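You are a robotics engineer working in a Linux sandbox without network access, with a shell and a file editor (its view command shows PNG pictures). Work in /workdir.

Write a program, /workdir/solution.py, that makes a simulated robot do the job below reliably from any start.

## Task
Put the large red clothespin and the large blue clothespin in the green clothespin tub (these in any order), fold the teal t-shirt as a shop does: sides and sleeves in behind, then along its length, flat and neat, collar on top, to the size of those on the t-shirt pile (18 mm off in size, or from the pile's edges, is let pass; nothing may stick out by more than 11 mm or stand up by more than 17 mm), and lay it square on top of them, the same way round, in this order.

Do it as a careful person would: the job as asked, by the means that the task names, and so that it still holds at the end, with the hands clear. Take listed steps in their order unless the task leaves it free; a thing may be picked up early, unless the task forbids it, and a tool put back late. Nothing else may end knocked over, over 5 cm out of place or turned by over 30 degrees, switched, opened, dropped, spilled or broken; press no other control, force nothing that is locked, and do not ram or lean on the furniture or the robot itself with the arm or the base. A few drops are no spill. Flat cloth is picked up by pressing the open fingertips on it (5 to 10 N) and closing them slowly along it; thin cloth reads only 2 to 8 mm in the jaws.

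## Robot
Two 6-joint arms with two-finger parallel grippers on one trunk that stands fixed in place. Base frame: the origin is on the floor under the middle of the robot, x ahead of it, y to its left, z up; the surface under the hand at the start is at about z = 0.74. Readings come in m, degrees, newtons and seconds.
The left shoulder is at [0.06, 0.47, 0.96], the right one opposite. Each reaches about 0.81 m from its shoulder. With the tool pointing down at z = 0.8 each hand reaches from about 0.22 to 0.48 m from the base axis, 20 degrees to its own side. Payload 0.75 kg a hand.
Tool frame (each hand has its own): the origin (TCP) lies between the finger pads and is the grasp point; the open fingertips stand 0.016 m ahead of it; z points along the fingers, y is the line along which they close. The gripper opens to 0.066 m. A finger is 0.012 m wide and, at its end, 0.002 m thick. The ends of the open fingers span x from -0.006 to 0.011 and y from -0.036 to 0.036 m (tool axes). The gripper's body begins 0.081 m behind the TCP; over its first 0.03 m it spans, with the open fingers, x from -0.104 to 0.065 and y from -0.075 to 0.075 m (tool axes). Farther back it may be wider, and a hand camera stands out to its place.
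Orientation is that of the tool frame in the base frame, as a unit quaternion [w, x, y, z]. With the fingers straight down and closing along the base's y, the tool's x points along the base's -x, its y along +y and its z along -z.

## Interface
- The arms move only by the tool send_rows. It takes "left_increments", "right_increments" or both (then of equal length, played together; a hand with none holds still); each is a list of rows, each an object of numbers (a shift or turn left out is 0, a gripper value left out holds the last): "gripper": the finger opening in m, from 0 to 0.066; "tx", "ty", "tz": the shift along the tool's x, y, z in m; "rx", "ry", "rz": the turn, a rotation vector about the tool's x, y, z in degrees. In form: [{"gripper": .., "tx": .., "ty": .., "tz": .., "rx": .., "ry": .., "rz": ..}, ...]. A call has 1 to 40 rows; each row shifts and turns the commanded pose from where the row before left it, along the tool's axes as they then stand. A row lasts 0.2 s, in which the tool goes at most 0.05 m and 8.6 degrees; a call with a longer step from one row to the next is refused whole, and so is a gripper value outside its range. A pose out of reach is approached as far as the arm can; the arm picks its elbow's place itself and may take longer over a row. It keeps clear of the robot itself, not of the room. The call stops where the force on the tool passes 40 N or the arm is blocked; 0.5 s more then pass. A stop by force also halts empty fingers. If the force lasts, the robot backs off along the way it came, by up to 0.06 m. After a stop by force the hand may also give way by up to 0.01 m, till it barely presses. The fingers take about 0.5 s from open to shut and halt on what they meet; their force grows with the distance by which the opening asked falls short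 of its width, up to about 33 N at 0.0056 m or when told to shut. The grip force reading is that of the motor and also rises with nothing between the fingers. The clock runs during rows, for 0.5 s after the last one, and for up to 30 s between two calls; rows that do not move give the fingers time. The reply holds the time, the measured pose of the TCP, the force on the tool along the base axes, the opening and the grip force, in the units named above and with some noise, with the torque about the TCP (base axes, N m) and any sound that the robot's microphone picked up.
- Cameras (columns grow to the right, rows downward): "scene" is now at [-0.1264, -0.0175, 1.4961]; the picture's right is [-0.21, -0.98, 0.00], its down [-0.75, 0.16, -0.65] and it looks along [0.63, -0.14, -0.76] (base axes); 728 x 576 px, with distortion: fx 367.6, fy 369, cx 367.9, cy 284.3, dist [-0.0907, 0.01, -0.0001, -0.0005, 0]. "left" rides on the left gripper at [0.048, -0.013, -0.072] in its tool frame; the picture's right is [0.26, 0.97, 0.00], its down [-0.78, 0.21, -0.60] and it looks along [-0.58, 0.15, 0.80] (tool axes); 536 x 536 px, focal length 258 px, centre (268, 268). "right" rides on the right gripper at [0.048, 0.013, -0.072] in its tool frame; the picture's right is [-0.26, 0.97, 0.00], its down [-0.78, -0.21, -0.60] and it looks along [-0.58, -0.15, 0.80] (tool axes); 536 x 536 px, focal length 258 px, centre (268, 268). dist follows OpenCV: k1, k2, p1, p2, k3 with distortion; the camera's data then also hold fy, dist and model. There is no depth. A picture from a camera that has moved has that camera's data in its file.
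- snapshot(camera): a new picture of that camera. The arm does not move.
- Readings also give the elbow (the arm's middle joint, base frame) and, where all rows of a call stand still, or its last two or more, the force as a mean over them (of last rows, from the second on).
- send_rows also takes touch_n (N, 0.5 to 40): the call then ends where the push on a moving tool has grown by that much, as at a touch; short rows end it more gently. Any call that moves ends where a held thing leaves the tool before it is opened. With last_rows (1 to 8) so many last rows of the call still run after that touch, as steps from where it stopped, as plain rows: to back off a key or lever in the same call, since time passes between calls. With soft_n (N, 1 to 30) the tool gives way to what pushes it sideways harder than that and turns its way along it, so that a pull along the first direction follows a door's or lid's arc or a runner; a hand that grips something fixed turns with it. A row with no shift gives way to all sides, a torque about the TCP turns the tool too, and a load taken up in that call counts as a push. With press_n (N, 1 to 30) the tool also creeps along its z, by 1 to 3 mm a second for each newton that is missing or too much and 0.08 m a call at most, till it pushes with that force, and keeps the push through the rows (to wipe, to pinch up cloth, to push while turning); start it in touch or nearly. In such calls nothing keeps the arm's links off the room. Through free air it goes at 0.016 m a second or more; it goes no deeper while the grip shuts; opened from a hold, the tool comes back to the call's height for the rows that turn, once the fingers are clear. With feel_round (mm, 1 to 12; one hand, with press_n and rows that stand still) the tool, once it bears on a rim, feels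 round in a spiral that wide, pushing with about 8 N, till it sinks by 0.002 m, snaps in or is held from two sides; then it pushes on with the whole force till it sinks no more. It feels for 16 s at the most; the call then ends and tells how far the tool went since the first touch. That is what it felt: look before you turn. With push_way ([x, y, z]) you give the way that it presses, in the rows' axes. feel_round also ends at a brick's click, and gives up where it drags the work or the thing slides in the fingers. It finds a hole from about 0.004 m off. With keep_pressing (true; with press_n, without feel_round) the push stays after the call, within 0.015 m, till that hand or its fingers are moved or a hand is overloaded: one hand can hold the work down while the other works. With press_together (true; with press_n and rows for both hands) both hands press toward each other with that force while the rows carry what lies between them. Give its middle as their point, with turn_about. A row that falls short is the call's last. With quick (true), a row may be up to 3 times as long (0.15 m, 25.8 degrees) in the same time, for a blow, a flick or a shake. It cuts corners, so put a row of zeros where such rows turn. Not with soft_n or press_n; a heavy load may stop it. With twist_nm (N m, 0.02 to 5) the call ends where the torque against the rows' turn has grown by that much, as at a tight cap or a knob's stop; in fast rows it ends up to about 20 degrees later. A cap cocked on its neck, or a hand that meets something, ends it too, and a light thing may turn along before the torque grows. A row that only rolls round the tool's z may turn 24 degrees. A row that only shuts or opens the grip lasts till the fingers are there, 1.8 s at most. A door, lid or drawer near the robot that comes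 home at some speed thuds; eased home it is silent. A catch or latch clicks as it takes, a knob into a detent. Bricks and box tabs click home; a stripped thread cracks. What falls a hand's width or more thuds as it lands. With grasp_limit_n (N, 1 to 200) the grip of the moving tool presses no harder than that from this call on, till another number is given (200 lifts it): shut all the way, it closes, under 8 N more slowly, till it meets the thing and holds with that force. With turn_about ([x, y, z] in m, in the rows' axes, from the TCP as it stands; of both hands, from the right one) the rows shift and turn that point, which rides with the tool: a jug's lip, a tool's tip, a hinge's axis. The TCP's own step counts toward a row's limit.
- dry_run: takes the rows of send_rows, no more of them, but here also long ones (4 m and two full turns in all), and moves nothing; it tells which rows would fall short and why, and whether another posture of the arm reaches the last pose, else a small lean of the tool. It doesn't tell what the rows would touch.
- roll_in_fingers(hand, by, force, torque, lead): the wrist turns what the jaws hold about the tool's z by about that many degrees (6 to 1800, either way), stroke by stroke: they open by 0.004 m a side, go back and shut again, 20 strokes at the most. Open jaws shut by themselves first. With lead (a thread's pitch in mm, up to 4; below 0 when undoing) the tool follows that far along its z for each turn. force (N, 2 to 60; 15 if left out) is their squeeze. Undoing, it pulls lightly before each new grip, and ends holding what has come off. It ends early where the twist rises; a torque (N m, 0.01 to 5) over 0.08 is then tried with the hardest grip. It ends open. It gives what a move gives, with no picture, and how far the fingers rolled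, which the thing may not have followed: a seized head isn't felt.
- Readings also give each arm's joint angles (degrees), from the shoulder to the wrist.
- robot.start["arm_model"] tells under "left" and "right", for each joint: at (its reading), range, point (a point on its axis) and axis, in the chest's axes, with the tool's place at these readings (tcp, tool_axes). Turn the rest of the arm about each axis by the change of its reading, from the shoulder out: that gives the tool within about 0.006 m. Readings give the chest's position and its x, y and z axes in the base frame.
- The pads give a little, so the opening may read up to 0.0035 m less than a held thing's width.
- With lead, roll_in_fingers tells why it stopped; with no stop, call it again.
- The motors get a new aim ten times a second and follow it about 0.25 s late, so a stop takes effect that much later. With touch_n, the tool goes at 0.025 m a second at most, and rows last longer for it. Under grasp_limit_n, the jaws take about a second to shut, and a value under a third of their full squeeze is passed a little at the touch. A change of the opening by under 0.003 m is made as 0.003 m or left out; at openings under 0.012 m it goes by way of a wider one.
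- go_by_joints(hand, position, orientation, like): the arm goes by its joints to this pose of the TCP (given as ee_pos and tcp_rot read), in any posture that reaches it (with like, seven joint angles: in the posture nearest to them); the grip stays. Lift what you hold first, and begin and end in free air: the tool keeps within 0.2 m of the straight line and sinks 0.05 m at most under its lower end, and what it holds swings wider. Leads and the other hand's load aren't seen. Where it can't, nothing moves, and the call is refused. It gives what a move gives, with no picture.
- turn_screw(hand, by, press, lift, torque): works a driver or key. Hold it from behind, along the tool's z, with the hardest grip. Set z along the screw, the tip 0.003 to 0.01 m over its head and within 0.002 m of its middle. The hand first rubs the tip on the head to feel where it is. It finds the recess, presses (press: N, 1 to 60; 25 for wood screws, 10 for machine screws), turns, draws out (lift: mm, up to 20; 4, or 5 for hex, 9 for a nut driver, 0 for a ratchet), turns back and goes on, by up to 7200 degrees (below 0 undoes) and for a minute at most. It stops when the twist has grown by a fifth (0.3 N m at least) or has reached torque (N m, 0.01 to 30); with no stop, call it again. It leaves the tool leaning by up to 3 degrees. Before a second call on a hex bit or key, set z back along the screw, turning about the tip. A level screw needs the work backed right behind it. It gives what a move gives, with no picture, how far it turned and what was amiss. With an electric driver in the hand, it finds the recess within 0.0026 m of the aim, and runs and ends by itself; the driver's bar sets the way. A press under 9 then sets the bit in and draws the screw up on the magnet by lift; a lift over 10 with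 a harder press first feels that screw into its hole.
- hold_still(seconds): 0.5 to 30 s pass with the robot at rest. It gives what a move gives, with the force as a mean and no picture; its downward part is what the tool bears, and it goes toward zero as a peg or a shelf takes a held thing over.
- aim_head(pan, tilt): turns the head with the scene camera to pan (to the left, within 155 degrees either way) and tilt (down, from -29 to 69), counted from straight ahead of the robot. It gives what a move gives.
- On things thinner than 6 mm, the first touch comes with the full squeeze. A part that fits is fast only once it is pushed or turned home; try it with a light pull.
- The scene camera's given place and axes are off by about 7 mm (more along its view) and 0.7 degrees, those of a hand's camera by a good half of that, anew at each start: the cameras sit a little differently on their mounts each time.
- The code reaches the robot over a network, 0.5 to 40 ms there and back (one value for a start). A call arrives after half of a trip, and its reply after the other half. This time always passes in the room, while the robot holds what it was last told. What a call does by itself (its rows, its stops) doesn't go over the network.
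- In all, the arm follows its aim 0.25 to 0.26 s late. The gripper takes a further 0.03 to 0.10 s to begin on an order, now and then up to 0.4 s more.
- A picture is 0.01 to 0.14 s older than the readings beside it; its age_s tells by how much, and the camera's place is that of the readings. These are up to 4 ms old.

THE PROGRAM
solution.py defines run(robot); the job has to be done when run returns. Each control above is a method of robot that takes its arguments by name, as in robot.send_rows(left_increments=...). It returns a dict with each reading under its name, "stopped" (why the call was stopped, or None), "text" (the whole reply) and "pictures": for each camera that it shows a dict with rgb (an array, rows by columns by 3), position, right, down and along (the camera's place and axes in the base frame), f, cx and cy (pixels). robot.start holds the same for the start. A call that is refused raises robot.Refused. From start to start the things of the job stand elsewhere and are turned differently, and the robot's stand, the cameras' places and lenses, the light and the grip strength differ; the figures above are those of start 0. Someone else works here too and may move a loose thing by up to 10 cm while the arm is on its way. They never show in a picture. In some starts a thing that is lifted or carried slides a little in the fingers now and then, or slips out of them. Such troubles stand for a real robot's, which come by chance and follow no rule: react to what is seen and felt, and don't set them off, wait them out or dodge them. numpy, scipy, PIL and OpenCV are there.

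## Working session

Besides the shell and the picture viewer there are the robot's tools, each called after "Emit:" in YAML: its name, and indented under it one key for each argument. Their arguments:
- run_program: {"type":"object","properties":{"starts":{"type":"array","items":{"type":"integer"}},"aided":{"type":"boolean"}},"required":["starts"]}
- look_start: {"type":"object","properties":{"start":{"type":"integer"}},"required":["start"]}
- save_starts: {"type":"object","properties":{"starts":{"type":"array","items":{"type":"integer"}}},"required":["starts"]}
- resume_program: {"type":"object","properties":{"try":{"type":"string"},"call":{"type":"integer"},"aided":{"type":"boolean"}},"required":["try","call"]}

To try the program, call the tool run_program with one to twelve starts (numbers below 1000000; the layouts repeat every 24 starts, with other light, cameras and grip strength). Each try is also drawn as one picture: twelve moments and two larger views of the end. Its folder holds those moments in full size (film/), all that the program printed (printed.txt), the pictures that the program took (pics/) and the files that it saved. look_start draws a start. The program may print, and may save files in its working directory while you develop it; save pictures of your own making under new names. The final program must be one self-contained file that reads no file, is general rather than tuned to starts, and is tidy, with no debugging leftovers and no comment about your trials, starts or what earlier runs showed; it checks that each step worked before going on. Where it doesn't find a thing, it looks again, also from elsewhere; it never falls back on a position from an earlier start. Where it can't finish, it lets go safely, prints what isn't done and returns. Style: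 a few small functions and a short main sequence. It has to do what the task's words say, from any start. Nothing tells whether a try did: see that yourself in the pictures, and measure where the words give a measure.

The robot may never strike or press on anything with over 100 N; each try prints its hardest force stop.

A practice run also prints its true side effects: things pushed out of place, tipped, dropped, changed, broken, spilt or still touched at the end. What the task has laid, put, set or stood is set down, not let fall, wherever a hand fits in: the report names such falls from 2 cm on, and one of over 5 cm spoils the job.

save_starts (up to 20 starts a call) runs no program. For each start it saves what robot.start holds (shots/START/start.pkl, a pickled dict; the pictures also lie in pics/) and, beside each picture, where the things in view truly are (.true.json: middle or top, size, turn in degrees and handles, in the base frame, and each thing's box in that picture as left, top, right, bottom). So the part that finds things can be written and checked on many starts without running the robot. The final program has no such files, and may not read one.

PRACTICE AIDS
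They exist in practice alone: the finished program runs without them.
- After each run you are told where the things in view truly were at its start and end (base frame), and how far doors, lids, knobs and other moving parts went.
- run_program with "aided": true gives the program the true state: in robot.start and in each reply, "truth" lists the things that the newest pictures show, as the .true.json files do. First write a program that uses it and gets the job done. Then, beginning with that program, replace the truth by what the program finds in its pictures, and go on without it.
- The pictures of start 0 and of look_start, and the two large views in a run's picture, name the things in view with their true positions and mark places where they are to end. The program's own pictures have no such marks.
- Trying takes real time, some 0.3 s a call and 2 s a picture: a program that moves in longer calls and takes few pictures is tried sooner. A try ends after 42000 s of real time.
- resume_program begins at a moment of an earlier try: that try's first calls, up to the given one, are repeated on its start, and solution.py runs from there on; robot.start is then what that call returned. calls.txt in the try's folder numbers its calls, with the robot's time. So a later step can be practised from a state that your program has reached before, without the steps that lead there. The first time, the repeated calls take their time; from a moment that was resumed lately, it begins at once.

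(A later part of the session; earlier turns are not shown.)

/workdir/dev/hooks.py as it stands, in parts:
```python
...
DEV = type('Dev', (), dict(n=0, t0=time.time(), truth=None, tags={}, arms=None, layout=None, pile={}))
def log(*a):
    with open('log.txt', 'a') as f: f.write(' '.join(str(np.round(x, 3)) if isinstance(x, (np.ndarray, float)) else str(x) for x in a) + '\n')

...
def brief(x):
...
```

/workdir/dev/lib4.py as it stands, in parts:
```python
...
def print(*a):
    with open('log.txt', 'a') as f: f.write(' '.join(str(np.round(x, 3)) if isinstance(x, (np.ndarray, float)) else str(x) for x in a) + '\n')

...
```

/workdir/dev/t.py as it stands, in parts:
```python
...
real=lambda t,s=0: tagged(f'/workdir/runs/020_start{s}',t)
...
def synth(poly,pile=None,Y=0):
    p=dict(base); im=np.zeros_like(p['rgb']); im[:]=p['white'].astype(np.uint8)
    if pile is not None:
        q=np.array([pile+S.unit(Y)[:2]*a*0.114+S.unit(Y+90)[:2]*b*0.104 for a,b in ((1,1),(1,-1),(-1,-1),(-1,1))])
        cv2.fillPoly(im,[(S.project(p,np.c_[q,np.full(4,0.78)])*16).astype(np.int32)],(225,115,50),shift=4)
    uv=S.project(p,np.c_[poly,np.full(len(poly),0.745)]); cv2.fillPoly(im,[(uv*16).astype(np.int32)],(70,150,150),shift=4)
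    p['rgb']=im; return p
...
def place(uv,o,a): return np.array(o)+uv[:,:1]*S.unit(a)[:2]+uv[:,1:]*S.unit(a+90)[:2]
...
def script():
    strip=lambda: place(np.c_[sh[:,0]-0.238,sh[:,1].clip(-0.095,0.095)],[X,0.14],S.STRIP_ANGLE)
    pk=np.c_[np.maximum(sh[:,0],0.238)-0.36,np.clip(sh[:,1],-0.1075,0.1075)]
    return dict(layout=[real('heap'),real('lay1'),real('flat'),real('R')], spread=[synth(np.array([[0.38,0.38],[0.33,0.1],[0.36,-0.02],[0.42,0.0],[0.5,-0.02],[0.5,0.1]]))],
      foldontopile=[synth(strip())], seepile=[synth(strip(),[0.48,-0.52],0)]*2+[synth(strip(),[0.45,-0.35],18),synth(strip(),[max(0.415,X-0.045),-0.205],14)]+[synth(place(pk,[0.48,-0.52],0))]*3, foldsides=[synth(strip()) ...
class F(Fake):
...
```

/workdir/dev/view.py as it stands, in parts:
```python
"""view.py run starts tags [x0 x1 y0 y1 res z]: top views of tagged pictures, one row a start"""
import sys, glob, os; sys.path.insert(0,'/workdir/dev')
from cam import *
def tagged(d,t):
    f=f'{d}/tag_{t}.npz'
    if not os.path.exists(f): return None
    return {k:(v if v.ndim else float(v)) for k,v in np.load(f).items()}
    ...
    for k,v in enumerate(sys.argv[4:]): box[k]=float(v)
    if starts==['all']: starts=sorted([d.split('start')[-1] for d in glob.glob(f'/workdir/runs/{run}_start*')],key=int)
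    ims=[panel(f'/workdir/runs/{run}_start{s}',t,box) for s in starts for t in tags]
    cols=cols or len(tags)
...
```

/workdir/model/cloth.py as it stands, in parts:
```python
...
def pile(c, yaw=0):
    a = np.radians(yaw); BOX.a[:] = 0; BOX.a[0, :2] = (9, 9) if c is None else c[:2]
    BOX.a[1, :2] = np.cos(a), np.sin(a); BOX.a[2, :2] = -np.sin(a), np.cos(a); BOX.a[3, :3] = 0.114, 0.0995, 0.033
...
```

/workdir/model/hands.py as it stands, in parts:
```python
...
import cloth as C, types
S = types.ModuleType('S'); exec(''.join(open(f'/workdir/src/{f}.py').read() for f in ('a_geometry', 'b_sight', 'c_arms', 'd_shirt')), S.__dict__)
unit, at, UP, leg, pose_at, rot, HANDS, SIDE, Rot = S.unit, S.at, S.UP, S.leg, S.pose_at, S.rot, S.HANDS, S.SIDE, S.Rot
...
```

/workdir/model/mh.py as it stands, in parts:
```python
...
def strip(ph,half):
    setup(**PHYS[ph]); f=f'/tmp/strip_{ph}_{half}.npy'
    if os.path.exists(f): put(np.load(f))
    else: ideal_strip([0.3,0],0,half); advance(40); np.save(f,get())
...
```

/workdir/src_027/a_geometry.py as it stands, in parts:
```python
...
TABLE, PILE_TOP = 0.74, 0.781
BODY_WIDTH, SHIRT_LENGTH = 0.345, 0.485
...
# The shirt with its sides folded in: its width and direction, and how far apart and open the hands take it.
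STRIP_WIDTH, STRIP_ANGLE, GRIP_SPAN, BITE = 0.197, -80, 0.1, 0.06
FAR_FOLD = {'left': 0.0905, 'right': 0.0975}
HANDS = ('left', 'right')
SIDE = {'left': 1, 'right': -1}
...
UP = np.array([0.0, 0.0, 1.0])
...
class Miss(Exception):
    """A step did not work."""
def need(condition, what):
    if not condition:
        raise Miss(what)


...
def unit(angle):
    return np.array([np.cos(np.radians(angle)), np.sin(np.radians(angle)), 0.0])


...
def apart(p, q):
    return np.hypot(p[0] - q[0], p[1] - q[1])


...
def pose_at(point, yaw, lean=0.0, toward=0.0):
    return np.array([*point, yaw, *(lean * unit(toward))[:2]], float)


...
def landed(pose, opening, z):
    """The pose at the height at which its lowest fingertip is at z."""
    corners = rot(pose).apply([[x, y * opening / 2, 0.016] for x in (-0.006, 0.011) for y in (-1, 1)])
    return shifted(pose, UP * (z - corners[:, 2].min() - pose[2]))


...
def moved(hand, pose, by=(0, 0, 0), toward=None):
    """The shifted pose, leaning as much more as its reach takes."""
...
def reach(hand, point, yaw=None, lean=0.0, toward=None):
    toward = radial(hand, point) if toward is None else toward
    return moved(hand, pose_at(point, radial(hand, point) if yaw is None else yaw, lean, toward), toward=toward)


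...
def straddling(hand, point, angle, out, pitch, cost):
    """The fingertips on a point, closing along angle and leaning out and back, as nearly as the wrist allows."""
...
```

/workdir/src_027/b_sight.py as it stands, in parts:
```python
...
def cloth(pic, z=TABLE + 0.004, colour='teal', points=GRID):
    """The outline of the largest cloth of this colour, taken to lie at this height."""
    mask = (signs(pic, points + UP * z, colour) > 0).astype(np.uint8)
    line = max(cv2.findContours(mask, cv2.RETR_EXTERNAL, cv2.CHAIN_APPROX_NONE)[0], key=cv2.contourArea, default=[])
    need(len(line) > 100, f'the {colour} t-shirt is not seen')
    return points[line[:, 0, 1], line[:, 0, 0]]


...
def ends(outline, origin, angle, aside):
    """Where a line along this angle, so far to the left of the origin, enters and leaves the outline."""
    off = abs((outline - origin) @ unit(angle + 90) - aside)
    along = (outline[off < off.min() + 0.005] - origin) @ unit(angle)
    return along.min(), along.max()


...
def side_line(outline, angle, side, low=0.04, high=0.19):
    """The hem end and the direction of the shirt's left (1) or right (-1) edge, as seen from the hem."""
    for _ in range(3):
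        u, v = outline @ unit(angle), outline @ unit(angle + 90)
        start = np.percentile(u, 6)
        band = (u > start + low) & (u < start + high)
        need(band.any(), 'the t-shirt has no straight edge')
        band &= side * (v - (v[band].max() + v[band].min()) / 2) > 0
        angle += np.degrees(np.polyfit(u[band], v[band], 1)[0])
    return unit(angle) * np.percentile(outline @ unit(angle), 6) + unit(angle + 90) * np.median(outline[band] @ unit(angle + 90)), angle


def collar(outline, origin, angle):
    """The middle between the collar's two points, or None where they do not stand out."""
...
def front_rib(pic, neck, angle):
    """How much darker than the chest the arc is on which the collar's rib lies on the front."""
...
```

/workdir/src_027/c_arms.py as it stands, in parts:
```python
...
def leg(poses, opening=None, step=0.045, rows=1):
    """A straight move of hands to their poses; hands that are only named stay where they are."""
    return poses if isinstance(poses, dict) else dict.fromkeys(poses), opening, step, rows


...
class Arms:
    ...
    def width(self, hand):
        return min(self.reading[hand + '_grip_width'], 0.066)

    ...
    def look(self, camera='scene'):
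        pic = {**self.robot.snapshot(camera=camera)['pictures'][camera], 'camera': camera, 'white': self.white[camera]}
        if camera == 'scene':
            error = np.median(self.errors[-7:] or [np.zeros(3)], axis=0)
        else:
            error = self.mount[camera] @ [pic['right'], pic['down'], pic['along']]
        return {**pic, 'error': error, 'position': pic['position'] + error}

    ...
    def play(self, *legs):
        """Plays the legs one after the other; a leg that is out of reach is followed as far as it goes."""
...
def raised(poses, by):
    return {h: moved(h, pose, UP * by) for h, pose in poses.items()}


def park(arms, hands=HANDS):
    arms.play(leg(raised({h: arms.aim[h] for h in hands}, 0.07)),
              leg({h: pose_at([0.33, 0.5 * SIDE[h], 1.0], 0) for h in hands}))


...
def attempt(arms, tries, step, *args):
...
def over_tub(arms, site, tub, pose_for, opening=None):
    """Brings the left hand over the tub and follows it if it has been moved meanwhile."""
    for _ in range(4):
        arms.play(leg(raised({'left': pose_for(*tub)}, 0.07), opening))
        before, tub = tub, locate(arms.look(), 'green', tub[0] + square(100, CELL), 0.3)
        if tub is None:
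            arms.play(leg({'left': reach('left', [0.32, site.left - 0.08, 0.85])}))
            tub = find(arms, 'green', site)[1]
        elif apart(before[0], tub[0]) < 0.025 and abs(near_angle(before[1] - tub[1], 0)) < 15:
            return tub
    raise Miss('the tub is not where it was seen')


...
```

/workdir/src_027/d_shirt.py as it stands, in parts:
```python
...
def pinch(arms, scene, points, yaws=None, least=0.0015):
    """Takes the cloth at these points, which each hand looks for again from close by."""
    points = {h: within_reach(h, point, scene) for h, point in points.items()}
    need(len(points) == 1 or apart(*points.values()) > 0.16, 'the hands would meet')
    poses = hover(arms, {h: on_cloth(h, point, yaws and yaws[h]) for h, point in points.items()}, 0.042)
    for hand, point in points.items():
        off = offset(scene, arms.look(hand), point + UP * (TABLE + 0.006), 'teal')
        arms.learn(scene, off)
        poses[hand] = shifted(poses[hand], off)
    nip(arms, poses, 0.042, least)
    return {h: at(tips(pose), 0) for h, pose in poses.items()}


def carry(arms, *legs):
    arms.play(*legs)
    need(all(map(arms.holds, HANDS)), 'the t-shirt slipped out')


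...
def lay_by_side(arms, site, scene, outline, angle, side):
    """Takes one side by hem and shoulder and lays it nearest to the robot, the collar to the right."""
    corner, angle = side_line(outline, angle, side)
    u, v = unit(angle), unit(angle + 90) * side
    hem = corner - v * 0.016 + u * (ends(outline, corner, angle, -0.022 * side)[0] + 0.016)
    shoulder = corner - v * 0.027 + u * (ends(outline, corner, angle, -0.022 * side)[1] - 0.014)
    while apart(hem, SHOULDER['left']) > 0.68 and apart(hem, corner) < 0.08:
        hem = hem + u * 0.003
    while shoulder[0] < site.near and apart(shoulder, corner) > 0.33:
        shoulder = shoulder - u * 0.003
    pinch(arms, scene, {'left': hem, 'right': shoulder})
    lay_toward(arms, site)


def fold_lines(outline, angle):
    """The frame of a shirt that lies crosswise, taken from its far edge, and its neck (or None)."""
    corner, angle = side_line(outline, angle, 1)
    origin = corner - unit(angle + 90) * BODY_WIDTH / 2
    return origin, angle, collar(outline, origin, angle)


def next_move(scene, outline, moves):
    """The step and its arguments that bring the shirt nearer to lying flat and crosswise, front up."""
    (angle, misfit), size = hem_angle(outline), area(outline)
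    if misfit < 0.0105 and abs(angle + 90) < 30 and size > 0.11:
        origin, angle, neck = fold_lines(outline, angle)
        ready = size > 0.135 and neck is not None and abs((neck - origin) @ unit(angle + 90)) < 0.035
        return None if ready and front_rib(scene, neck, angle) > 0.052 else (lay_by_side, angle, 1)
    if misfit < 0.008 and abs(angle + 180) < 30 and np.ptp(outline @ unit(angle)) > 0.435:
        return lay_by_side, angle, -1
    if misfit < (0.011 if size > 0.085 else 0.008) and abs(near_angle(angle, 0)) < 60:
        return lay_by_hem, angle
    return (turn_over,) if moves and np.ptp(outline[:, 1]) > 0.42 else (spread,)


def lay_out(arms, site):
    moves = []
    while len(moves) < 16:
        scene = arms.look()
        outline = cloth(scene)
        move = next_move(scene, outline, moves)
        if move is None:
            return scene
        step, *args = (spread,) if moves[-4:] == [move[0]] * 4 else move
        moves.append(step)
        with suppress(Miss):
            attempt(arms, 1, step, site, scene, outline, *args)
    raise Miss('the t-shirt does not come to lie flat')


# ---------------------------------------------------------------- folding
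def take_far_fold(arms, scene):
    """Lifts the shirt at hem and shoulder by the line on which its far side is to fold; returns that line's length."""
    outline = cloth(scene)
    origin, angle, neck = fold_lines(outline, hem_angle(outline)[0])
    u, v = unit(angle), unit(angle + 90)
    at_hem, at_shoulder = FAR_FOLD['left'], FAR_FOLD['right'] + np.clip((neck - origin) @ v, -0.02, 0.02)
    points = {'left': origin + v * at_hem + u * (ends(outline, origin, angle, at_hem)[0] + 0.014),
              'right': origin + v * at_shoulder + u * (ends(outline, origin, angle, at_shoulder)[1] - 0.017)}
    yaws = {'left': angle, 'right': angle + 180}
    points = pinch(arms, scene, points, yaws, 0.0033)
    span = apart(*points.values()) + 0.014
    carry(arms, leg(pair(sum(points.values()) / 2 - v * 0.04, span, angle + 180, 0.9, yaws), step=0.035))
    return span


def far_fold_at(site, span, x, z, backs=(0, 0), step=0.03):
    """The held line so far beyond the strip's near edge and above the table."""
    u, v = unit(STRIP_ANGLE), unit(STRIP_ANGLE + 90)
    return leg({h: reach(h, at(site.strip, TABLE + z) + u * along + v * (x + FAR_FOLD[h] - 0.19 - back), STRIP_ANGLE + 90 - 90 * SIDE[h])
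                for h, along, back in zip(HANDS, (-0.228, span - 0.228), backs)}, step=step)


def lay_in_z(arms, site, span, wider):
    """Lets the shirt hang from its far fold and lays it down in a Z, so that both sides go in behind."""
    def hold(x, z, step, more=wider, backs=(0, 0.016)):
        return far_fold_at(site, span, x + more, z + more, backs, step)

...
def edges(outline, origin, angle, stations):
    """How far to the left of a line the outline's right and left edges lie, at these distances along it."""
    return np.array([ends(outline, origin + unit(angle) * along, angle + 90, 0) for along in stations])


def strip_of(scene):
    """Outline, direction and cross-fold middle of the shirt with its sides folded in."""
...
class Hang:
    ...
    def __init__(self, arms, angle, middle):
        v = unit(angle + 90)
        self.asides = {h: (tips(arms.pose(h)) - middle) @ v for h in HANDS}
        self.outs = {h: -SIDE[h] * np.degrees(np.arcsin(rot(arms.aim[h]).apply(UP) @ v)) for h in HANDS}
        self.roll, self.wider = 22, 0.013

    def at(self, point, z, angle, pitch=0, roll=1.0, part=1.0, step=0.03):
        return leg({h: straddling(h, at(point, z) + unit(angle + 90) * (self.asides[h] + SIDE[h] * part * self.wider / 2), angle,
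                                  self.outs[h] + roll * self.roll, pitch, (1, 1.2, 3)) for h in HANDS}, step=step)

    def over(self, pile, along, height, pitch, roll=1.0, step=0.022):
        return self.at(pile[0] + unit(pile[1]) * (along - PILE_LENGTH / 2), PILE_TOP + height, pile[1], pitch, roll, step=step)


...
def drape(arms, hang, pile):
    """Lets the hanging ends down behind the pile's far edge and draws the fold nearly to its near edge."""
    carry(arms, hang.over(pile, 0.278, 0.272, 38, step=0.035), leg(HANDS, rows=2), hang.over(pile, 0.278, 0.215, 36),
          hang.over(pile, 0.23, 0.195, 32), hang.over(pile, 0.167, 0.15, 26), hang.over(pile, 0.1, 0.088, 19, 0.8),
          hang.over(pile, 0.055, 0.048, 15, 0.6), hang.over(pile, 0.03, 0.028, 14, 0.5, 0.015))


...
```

View /tmp/m.png

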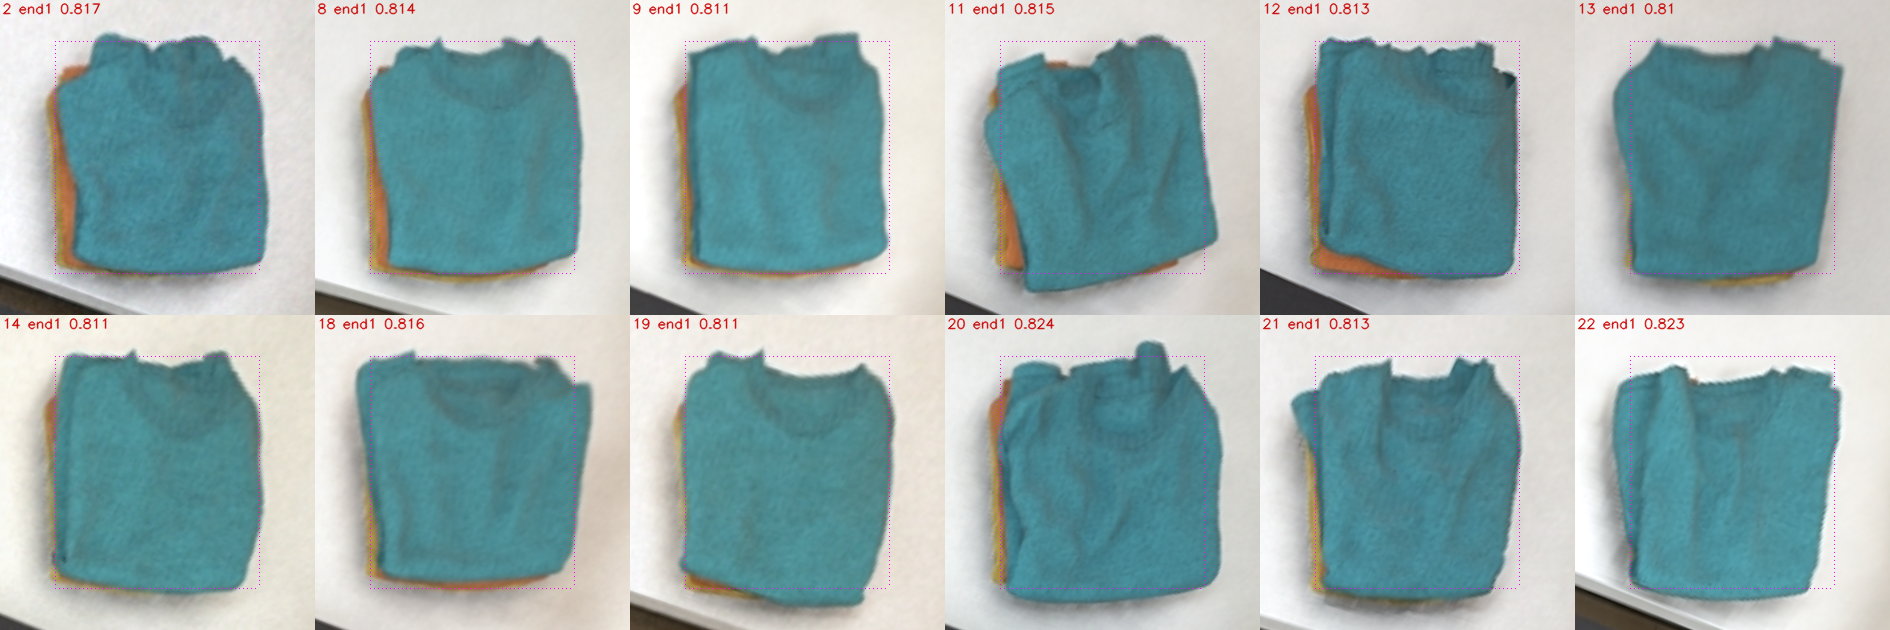

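```bash
cd /workdir && cat > /tmp/q8.py <<'E'
import sys,re,glob,os; sys.path.insert(0,'/workdir/dev')
from view import *
import types
S=types.ModuleType('S'); exec(''.join(open(f'/workdir/src/{f}.py').read() for f in ('a_geometry','b_sight','c_arms','d_shirt')),S.__dict__)
run=sys.argv[1]; W=[]
for s in sorted([int(d.split('start')[-1]) for d in glob.glob(f'/workdir/runs/{run}_start*')]):
  d=f'/workdir/runs/{run}_start{s}'
  for k in range(4):
    p=tagged(d,f'foldontopile{k}')
    if p is None: break
    try: o,a,m=S.strip_of(p)
    except S.Miss as e: print(s,k,e); continue
    e=S.edges(o,m,a,(-0.21,-0.15,-0.08,0,0.08,0.13,0.17))
    W.append(e); print(s,k,round(a,1),'near',(e[:,0]*1000).astype(int),'far',(e[:,1]*1000).astype(int),'w',(np.diff(e)[:,0]*1000).astype(int))
W=np.array(W); print((W.mean(0).T*1000).round(),(np.diff(W.mean(0))[:,0]*1000).round())
E
python3 /tmp/q8.py 027; COLS=4 python3 dev/view.py 027 all foldontopile0 0.25 0.6 -0.15 0.42 0.0013 0.748
```

```text
2 0 -77.6 near [-96 -96 -94 -96 -95 -91 -85] far [100  99 100 100  98 100 100] w [196 195 195 196 194 191 186]
8 0 -75.9 near [-96 -93 -93 -96 -93 -90 -88] far [100 100  99  99 100 101  99] w [196 194 193 195 193 192 187]
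9 0 -76.2 near [-96 -96 -94 -94 -89 -88 -87] far [109 101  99  97  96  95  96] w [206 197 193 192 186 183 183]
11 0 -77.8 near [-93 -95 -97 -99 -96 -91 -88] far [103 102 102 103 102 102 103] w [197 198 200 203 198 194 191]
12 0 -78.0 near [-99 -93 -96 -96 -94 -93 -92] far [102 101 100  99 102 101 102] w [202 194 196 195 196 194 194]
13 0 -78.5 near [-106  -88  -95  -91  -90  -89  -88] far [102  98  97  96  95  95  95] w [209 187 193 187 185 185 183]
14 0 -77.9 near [-94 -94 -95 -95 -94 -91 -88] far [101  99  99 100  98  99  99] w [196 194 195 195 192 190 187]
18 0 -77.6 near [-96 -96 -96 -94 -94 -91 -85] far [101 101 100  99  98  99  99] w [198 198 196 194 193 191 185]
19 0 -77.6 near [-93 -96 -97 -97 -96 -96 -93] far [106 101 102 102 101 100 102] w [200 198 200 200 197 196 196]
20 0 -75.6 near [-102 -109 -103  -99  -98  -96  -95] far [114 111 106 103 101  97  97] w [217 220 210 203 200 194 193]
21 0 -76.9 near [-98 -94 -94 -95 -94 -92 -80] far [101  99  98  98  98  99 100] w [200 194 193 194 192 191 181]
22 0 -77.4 near [-92 -92 -93 -93 -92 -91 -90] far [102 100  99  98 101 100  99] w [195 193 192 191 194 191 190]
[[-97. -96. -96. -96. -94. -92. -89.]
 [104. 102. 101. 100. 100.  99. 100.]] [201. 197. 197. 196. 194. 192. 188.]
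```

View /tmp/m.png

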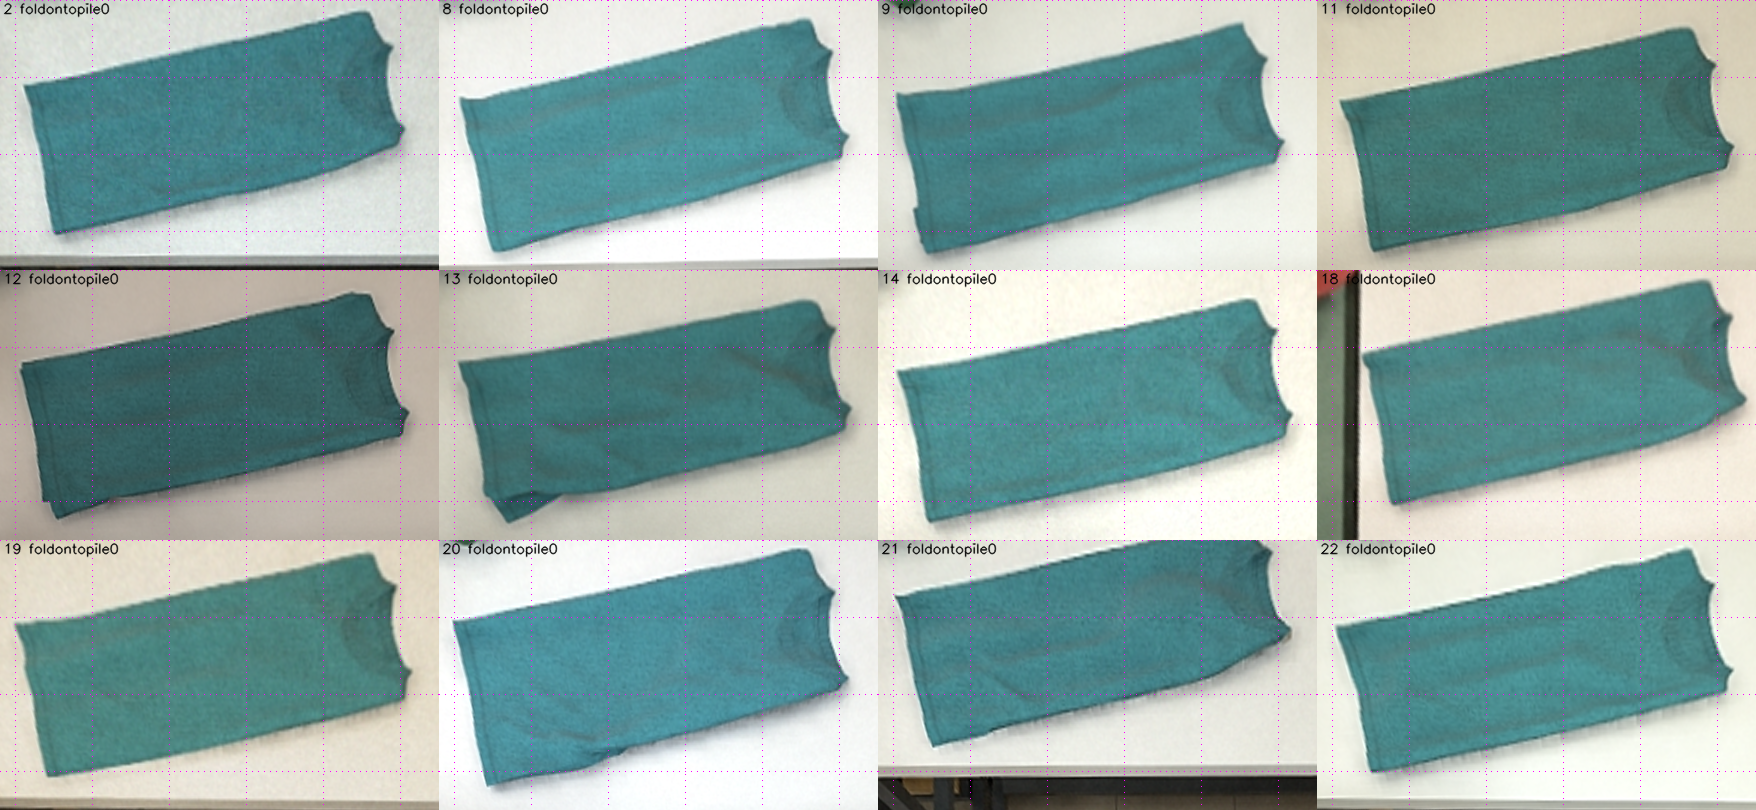

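```bash
cd /workdir && python3 - <<'E'
import re
def sub(f,a,b,n=1):
    s=open(f).read(); assert s.count(a)>=1,(f,a); open(f,'w').write(s.replace(a,b) if n==0 else s.replace(a,b,n))
A,B,C,D=[f'src/{x}.py' for x in ('a_geometry','b_sight','c_arms','d_shirt')]
sub(C,'''    for _ in range(4):
        arms.play(leg(raised({'left': pose_for(*tub)}, 0.07), opening))
        before, tub''','''    arms.play(leg(raised({'left': pose_for(*tub)}, 0.07), opening))
    for _ in range(4):
        before, tub''')
sub(C,'''        elif apart(before[0], tub[0]) < 0.025''','''        arms.play(leg(raised({'left': pose_for(*tub)}, 0.07)))
        if apart(before[0], tub[0]) < 0.025''')
sub(B,'''    for _ in range(3):
        u, v = outline @ unit(angle), outline @ unit(angle + 90)
        start = np.percentile(u, 6)''','''    limits = angle - 9, angle + 9
    for _ in range(3):
        u, v = outline @ unit(angle), outline @ unit(angle + 90)
        start = np.percentile(u, 6)''')
sub(B,"angle += np.degrees(np.polyfit(u[band], v[band], 1)[0])","angle = np.clip(angle + np.degrees(np.polyfit(u[band], v[band], 1)[0]), *limits)")
sub(A,'''STRIP_WIDTH, STRIP_ANGLE, GRIP_SPAN, BITE = 0.197, -80, 0.1, 0.06
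FAR_FOLD = {'left': 0.0905, 'right': 0.0975}
''','''STRIP_WIDTH, STRIP_ANGLE, GRIP_SPAN, BITE = 0.197, -80, 0.1, 0.06
FAR_FOLD = 0.091
''')
sub(D,'''    need(len(points) == 1 or apart(*points.values()) > 0.16, 'the hands would meet')''',
'''    need(len(points) == 1 or apart(*points.values()) > 0.16 and points['left'][1] > points['right'][1] - 0.08, 'the hands would meet')''')
sub(D,'''    hem = corner - v * 0.016 + u * (ends(outline, corner, angle, -0.022 * side)[0] + 0.016)
    shoulder = corner - v * 0.027 + u * (ends(outline, corner, angle, -0.022 * side)[1] - 0.014)
''','''    neck = collar(outline, corner - v * BODY_WIDTH / 2, angle) if side > 0 else None
    aside = -0.022 if neck is None else (neck - corner) @ v + 0.15
    hem = corner - v * 0.016 + u * (ends(outline, corner, angle, -0.022 * side)[0] + 0.016)
    shoulder = corner + v * (aside - 0.005) + u * (ends(outline, corner, angle, aside * side)[1] - 0.014)
''')
sub(D,'''    pinch(arms, scene, {'left': hem, 'right': shoulder})
''','''    need(apart(hem, shoulder) > 0.25, 'the side of the t-shirt is not seen')
    pinch(arms, scene, {'left': hem, 'right': shoulder})
''')
sub(D,'''        origin, angle, neck = fold_lines(outline, angle)
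        ready = size > 0.135 and neck is not None and abs((neck - origin) @ unit(angle + 90)) < 0.035
        return None if ready and front_rib(scene, neck, angle) > 0.052 else (lay_by_side, angle, 1)''',
'''        origin, axis, neck = fold_lines(outline, angle)
        ready = size > 0.135 and neck is not None and abs((neck - origin) @ unit(axis + 90)) < 0.04
        return None if ready and front_rib(scene, neck, axis) > 0.048 else (lay_by_side, angle, 1)''')
sub(D,'''        moves.append(step)
        with suppress(Miss):
            attempt(arms, 1, step, site, scene, outline, *args)
''','''        moves.append(step)
        try:
            attempt(arms, 1, step, site, scene, outline, *args)
        except Miss:
            moves.append(step)
''')
sub(D,'while len(moves) < 16:','while len(moves) < 18:')
sub(D,'''    at_hem, at_shoulder = FAR_FOLD['left'], FAR_FOLD['right'] + np.clip((neck - origin) @ v, -0.02, 0.02)
    points = {'left': origin + v * at_hem + u * (ends(outline, origin, angle, at_hem)[0] + 0.014),
              'right': origin + v * at_shoulder + u * (ends(outline, origin, angle, at_shoulder)[1] - 0.017)}
''','''    at_shoulder = FAR_FOLD + (neck - origin) @ v
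    points = {'left': origin + v * FAR_FOLD + u * (ends(outline, origin, angle, FAR_FOLD)[0] + 0.014),
              'right': origin + v * at_shoulder + u * (ends(outline, origin, angle, at_shoulder)[1] - 0.017)}
''')
sub(D,"FAR_FOLD[h] - 0.19","FAR_FOLD - 0.19")
sub(D,"backs=(0, 0.016)","backs=(0, 0.009)")
sub(D,'''        self.roll, self.wider = 22, 0.013

    def at(self, point, z, angle, pitch=0, roll=1.0, part=1.0, step=0.03):
        return leg({h: straddling(h, at(point, z) + unit(angle + 90) * (self.asides[h] + SIDE[h] * part * self.wider / 2), angle,
                                  self.outs[h] + roll * self.roll, pitch, (1, 1.2, 3)) for h in HANDS}, step=step)
''','''        self.roll, self.wider, self.skew = 22, 0.013, 0.0

    def at(self, point, z, angle, pitch=0, roll=1.0, part=1.0, step=0.03):
        u, v = unit(angle), unit(angle + 90)
        return leg({h: straddling(h, at(point, z) + v * self.asides[h] + (v * self.wider + u * self.skew) * s * part / 2, angle,
                                  self.outs[h] + roll * self.roll, pitch, (1, 1.2, 3)) for h, s in SIDE.items()}, step=step)
''')
E
grep -h ">> pinch" runs/027_start*/log.txt | grep "'right'" | grep "'left'" | python3 -c "
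import sys
for l in sys.stdin:
    a=eval(l.split(' ',2)[2])[1]; print(round(a['left'][1]-a['right'][1],3),end=' ')
"; echo; grep -h "<< fold_lines" runs/027_start*/log.txt | head -40
```

```text
0.31 0.014 0.429 0.301 -0.009 0.431 0.306 -0.005 0.427 0.319 0.015 0.435 0.307 0.004 0.421 0.316 0.001 0.433 0.31 0.011 0.416 0.321 0.008 0.329 0.315 0.004 0.425 0.406 0.403 0.248 -0.051 -0.357 -0.357 0.016 0.017 -0.357 -0.323 -0.357 0.326 0.289 -0.09 -0.041 0.325 0.372 0.295 0.393 0.429 0.321 -0.003 0.406 0.398 0.434 0.307 0.001 0.431 0.314 0.0 0.427 0.302 0.008 0.425 
<< fold_lines [[0.413, 0.227, 0.0], -84.362, [0.459, -0.246, 0.0]]
<< fold_lines [[0.413, 0.227, 0.0], -84.362, [0.459, -0.246, 0.0]]
<< fold_lines [[0.424, 0.227, 0.0], -87.323, [0.436, -0.249, 0.0]]
<< fold_lines [[0.424, 0.227, 0.0], -87.323, [0.436, -0.249, 0.0]]
<< fold_lines [[0.422, 0.298, 0.0], -86.803, [0.45, -0.181, 0.0]]
<< fold_lines [[0.422, 0.298, 0.0], -86.803, [0.45, -0.181, 0.0]]
<< fold_lines [[0.418, 0.258, 0.0], -90.181, [0.42, -0.224, 0.0]]
<< fold_lines [[0.418, 0.258, 0.0], -90.181, [0.42, -0.224, 0.0]]
<< fold_lines [[0.402, 0.218, 0.0], -86.332, [0.435, -0.251, 0.0]]
<< fold_lines [[0.402, 0.218, 0.0], -86.332, [0.435, -0.251, 0.0]]
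<< fold_lines [[0.405, 0.22, 0.0], -86.204, [0.447, -0.262, 0.0]]
<< fold_lines [[0.405, 0.22, 0.0], -86.204, [0.447, -0.262, 0.0]]
<< fold_lines [[0.392, 0.194, 0.0], -83.663, [0.435, -0.267, 0.0]]
<< fold_lines [[0.392, 0.194, 0.0], -83.663, [0.435, -0.267, 0.0]]
<< fold_lines [[0.413, 0.222, 0.0], -86.656, [0.451, -0.262, 0.0]]
<< fold_lines [[0.418, 0.224, 0.0], -91.839, [0.379, -0.263, 0.0]]
<< fold_lines [[0.395, 0.229, 0.0], -84.959, [0.427, -0.257, 0.0]]
<< fold_lines [[0.398, 0.232, 0.0], -91.601, [0.398, -0.252, 0.0]]
<< fold_lines [[0.375, 0.23, 0.0], -64.538, None]
<< fold_lines [[0.376, 0.23, 0.0], -64.776, None]
<< fold_lines [[0.376, 0.23, 0.0], -64.767, None]
<< fold_lines [[0.373, 0.23, 0.0], -64.015, None]
<< fold_lines [[0.374, 0.23, 0.0], -64.214, None]
<< fold_lines [[0.376, 0.23, 0.0], -64.791, None]
<< fold_lines [[0.375, 0.23, 0.0], -64.562, None]
<< fold_lines [[0.376, 0.23, 0.0], -64.82, None]
<< fold_lines [[0.375, 0.23, 0.0], -64.542, None]
<< fold_lines [[0.353, 0.231, 0.0], -70.239, None]
<< fold_lines [[0.422, 0.227, 0.0], -82.864, None]
<< fold_lines [[0.405, 0.213, 0.0], -92.416, [0.36, -0.263, 0.0]]
<< fold_lines [[0.405, 0.213, 0.0], -92.416, [0.36, -0.263, 0.0]]
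<< fold_lines [[0.443, 0.21, 0.0], -85.266, None]
<< fold_lines [[0.461, 0.212, 0.0], -91.651, [0.429, -0.271, 0.0]]
<< fold_lines [[0.425, 0.228, 0.0], -83.463, [0.459, -0.251, 0.0]]
<< fold_lines [[0.425, 0.228, 0.0], -83.463, [0.459, -0.251, 0.0]]
<< fold_lines [[0.424, 0.226, 0.0], -88.319, [0.448, -0.253, 0.0]]
<< fold_lines [[0.424, 0.226, 0.0], -88.319, [0.448, -0.253, 0.0]]
<< fold_lines [[0.409, 0.23, 0.0], -87.44, [0.427, -0.244, 0.0]]
<< fold_lines [[0.409, 0.23, 0.0], -87.44, [0.427, -0.244, 0.0]]
<< fold_lines [[0.417, 0.235, 0.0], -88.261, [0.422, -0.233, 0.0]]
```

```bash
cd /workdir && sed -i "s/points\['right'\]\[1\] - 0.08, 'the hands/points['right'][1] - 0.18, 'the hands/" src/d_shirt.py && cp dev/x.py dev/x027.py && cat > dev/x.py <<'E'

def experiment():
    global attempt, leave_fold, edges, check_edges, lift_middle, fold_onto_pile, lay_out
    _edges, _leave, _attempt, _lift, _fold = edges, leave_fold, attempt, lift_middle, fold_onto_pile
    DEV.round = -1
    def edges(*a):
        e = _edges(*a); log('   edges', sys._getframe(1).f_code.co_name, (e * 1000).astype(int).tolist()); return e
    def packet(arms, pile, tag):
        tag += 'b' * DEV.round
        o = cloth(arms.look('scene', tag), PILE_TOP + 0.014)
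        e = _edges(o, pile[0], pile[1], (-0.1, -0.05, 0, 0.05, 0.085)); f = _edges(o, pile[0], pile[1] - 90, (-0.08, -0.055, 0, 0.055, 0.08))
        log('PACKET', tag, 'R', (e[:, 0] * 1000).astype(int), 'L', (e[:, 1] * 1000).astype(int), 'near', (f[:, 0] * 1000).astype(int), 'far', (f[:, 1] * 1000).astype(int))
    def hands(arms, tag):
        log('HANDS', tag, {h: [np.round(arms.aim[h], 4).tolist(), np.round(arms.pose(h), 4).tolist(), arms.width(h)] for h in HANDS})
        arms.look('left', tag + 'L'); arms.look('right', tag + 'R')
    def lift_middle(arms, hang, angle, middle, pile):
        _lift(arms, hang, angle, middle, pile)
        if DEV.round:
            hang.wider = 0.021; return
        for k, (wider, roll, skew) in enumerate(((0.013, 22, 0), (0.021, 22, 0), (0.021, 22, 0.018), (0.021, 22, -0.018), (0.021, 10, 0), (0.021, 34, 0), (0.029, 22, 0), (0.025, 22, 0))):
            hang.wider, hang.roll, hang.skew = wider, roll, skew
            if k: carry(arms, hang.over(pile, 0.1, 0.13, 20, 0.8, 0.04), hang.over(pile, 0.18, 0.21, 31, step=0.04))
            if k == 7: break
            drape(arms, hang, pile); packet(arms, pile, f'd{k}'); hands(arms, f'd{k}')
    def leave_fold(arms):
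        f = sys._getframe(1).f_locals; pile = f['pile']; log('HANG', brief(f['hang']))
        packet(arms, pile, 'pulled'); hands(arms, 'pulled' + 'b' * DEV.round); _leave(arms); packet(arms, pile, 'end0')
    def check_edges(arms, *pile):
        packet(arms, pile, 'end1'); c, yaw = pile
        legs = []
        for u, v, turn in ((0.075, -0.06, 0), (0.06, 0, 0), (0.075, 0.06, 0)):
            pose = reach('right', at(c + unit(yaw) * u + unit(yaw + 90) * v, 0.8), yaw + turn)
            above, down = ({'right': landed(pose, 0.066, PILE_TOP + height)} for height in (0.054, 0.002))
            legs += [leg(above, 0.066), leg(down, step=0.02), leg(['right']), leg(above)]
        arms.play(leg(raised(legs[0][0], 0.05)), *legs); park(arms, ['right'])
        packet(arms, pile, 'end2')
        with suppress(Miss):
            P = {h: pose_at(at(c + unit(yaw + 90) * s * 0.3, 0.778), yaw - 90 * s, 28, yaw - 90 * s) for h, s in SIDE.items()}
            arms.play(leg({h: moved(h, p, UP * 0.1) for h, p in P.items()}, 0.066), leg({h: moved(h, p) for h, p in P.items()}))
            arms.look('left', 'sideL' + 'b' * DEV.round); arms.look('right', 'sideR' + 'b' * DEV.round)
            park(arms)
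        need(DEV.round, 'forced redo')
    def fold_onto_pile(arms, site):
        DEV.round += 1; log('ROUND', DEV.round); return _fold(arms, site)
    def lay_out(arms, site):
        moves = []
        while len(moves) < (9 if DEV.round else 6):
            scene = arms.look(); outline = cloth(scene); move = next_move(scene, outline, moves)
            if move is None: return scene
            step, *args = (spread,) if moves[-4:] == [move[0]] * 4 else move
            moves.append(step)
            try: attempt(arms, 1, step, site, scene, outline, *args)
            except Miss: moves.append(step)
        arms.look()
        raise Miss('the t-shirt does not come to lie flat')
    def attempt(arms, tries, step, *args):
        return _attempt(arms, 2 if step.__name__ == 'fold_onto_pile' else tries, step, *args)
E
sh dev/b.sh dev/x.py && python3 - <<'E'
import re
s=open('/workdir/dev/t.py').read()
s=s.replace("return dict(layout=[real('heap'),real('lay1'),real('flat'),real('R')],","return dict(layout=[real('heap'),real('lay1'),real('flat'),real('R')]*2, pulloff=[synth(place(pk,[0.415,-0.2],14))], taketrailing=[synth(np.array([[0.38,0.38],[0.33,0.1],[0.36,-0.02],[0.42,0.0],[0.5,-0.02],[0.5,0.1]]))]*2+[synth(np.array([[0.38,-0.38],[0.33,-0.1],[0.36,0.02],[0.42,0.0],[0.5,0.02],[0.5,-0.1]]))],")
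s=s.replace("foldontopile=[synth(strip())],","foldontopile=[synth(strip())]*2,")
s=s.replace("+[synth(place(pk,[0.48,-0.52],0))]*3,","+[synth(strip(),[max(0.415,X-0.045),-0.205],14),synth(strip(),[0.45,-0.35],18)]+[synth(strip(),[0.48,-0.52],0)]*2+[synth(strip(),[0.45,-0.35],18),synth(strip(),[max(0.415,X-0.045),-0.205],14)]+[synth(place(pk,[0.48,-0.52],0))]*3,")
s=s.replace("packet=[synth(place(pk,[0.415,-0.2],14))]*9","packet=[synth(place(pk,[0.415,-0.2],14))]*49").replace("layonpile=[synth(place(pk,[max(0.415,X-0.045)+0.015,-0.2],14))]*4","layonpile=[synth(place(pk,[max(0.415,X-0.045)+0.015,-0.2],14))]*9")
open('/workdir/dev/t.py','w').write(s)
E
time python3 dev/t.py 0 2>&1 | tail -40; grep -E "^(>>|MISS|ROUND)" /tmp/dry/log.txt | cut -c1-150
```

```text
WRIST left [0.38 0.38 0.77] [0. 4. 8.] t 321.8
WRIST left [0.38  0.38  0.771] [0. 5. 8.] t 322.5
WRIST left [0.38  0.38  0.773] [0. 5. 8.] t 322.7
0 559.3
>> stow_pin ['S', 'red', -0.014]
>> stow_pin ['S', 'blue', 0.014]
>> carry_tub ['S', [0.658, 0.43, 0.0]]
ROUND 0
>> put_pile_back ['S']
>> spread ['S', 'pic', '[..]']
>> pinch ['pic', {'left': [0.514, -0.043, 0.0]}, {'left': -23.541}]
>> pinch ['pic', {'right': [0.493, -0.006, 0.0]}]
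>> lay_by_hem ['S', 'pic', '[..]', -168]
>> pinch ['pic', {'left': [0.564, 0.239, 0.0], 'right': [0.624, -0.062, 0.0]}]
>> lay_by_side ['S', 'pic', '[..]', -177, -1]
>> pinch ['pic', {'left': [0.654, 0.144, 0.0], 'right': [0.288, 0.14, 0.0]}]
>> fold_sides ['S', 'pic']
>> pinch ['pic', {'left': [0.508, 0.222, 0.0], 'right': [0.531, -0.211, 0.0]}, {'left': -86.442, 'right': 93.558}, 0.003]
>> push_pile [[[0.487, -0.527, 0.0], 0.0], [[0.457, -0.357, 0.0], 19.831], 15, 0.003]
>> push_pile [[[0.459, -0.355, 0.0], 18.232], [[0.408, -0.214, 0.0], 17], 15, 0.003]
>> lay_on_pile [['[..]', -80.073, [0.403, 0.131, 0.0]], [[0.422, -0.207, 0.0], 14.036]]
>> take_middle [-80.073, [0.403, 0.131, 0.0]]
MISS lay_on_pile forced redo
>> put_down []
ROUND 1
>> pull_off ['S']
>> pinch ['pic', {'left': [0.401, -0.125, 0.05]}]
>> put_pile_back ['S']
>> push_pile [[[0.422, -0.207, 0.0], 14.036], [[0.468, -0.377, 0.0], 15.942], 15, 0.003]
>> push_pile [[[0.459, -0.355, 0.0], 18.232], [[0.487, -0.527, 0.0], 0.0], 15, 0.003]
>> spread ['S', 'pic', '[..]']
>> pinch ['pic', {'left': [0.514, -0.043, 0.0]}, {'left': -23.541}]
>> pinch ['pic', {'right': [0.435, -0.004, 0.0]}]
>> pinch ['pic', {'left': [0.434, 0.005, 0.0]}]
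>> lay_by_hem ['S', 'pic', '[..]', -168]
>> pinch ['pic', {'left': [0.564, 0.239, 0.0], 'right': [0.624, -0.062, 0.0]}]
>> lay_by_side ['S', 'pic', '[..]', -177, -1]
>> pinch ['pic', {'left': [0.654, 0.144, 0.0], 'right': [0.288, 0.14, 0.0]}]
>> fold_sides ['S', 'pic']
>> pinch ['pic', {'left': [0.508, 0.222, 0.0], 'right': [0.531, -0.211, 0.0]}, {'left': -86.442, 'right': 93.558}, 0.003]
>> push_pile [[[0.487, -0.527, 0.0], 0.0], [[0.457, -0.357, 0.0], 19.831], 15, 0.003]
>> push_pile [[[0.459, -0.355, 0.0], 18.232], [[0.408, -0.214, 0.0], 17], 15, 0.003]
>> lay_on_pile [['[..]', -80.073, [0.403, 0.131, 0.0]], [[0.422, -0.207, 0.0], 14.036]]
>> take_middle [-80.073, [0.403, 0.131, 0.0]]
>> put_pile_back ['S']
>> push_pile [[[0.422, -0.207, 0.0], 14.036], [[0.468, -0.377, 0.0], 15.942], 22, 0.011]
>> push_pile [[[0.44, -0.486, 0.0], 0.0], [[0.487, -0.527, 0.0], 0.0], 22, 0.011]
>> push_pile [[[0.44, -0.486, 0.0], 0.0], [[0.487, -0.527, 0.0], 0.0], 22, 0.011]
>> push_pile [[[0.44, -0.486, 0.0], 0.0], [[0.487, -0.527, 0.0], 0.0], 22, 0.011]
>> carry_tub ['S', [0.0, 0.0, 0.0]]
real	0m7.956s
user	0m7.565s
sys	0m0.722s
```

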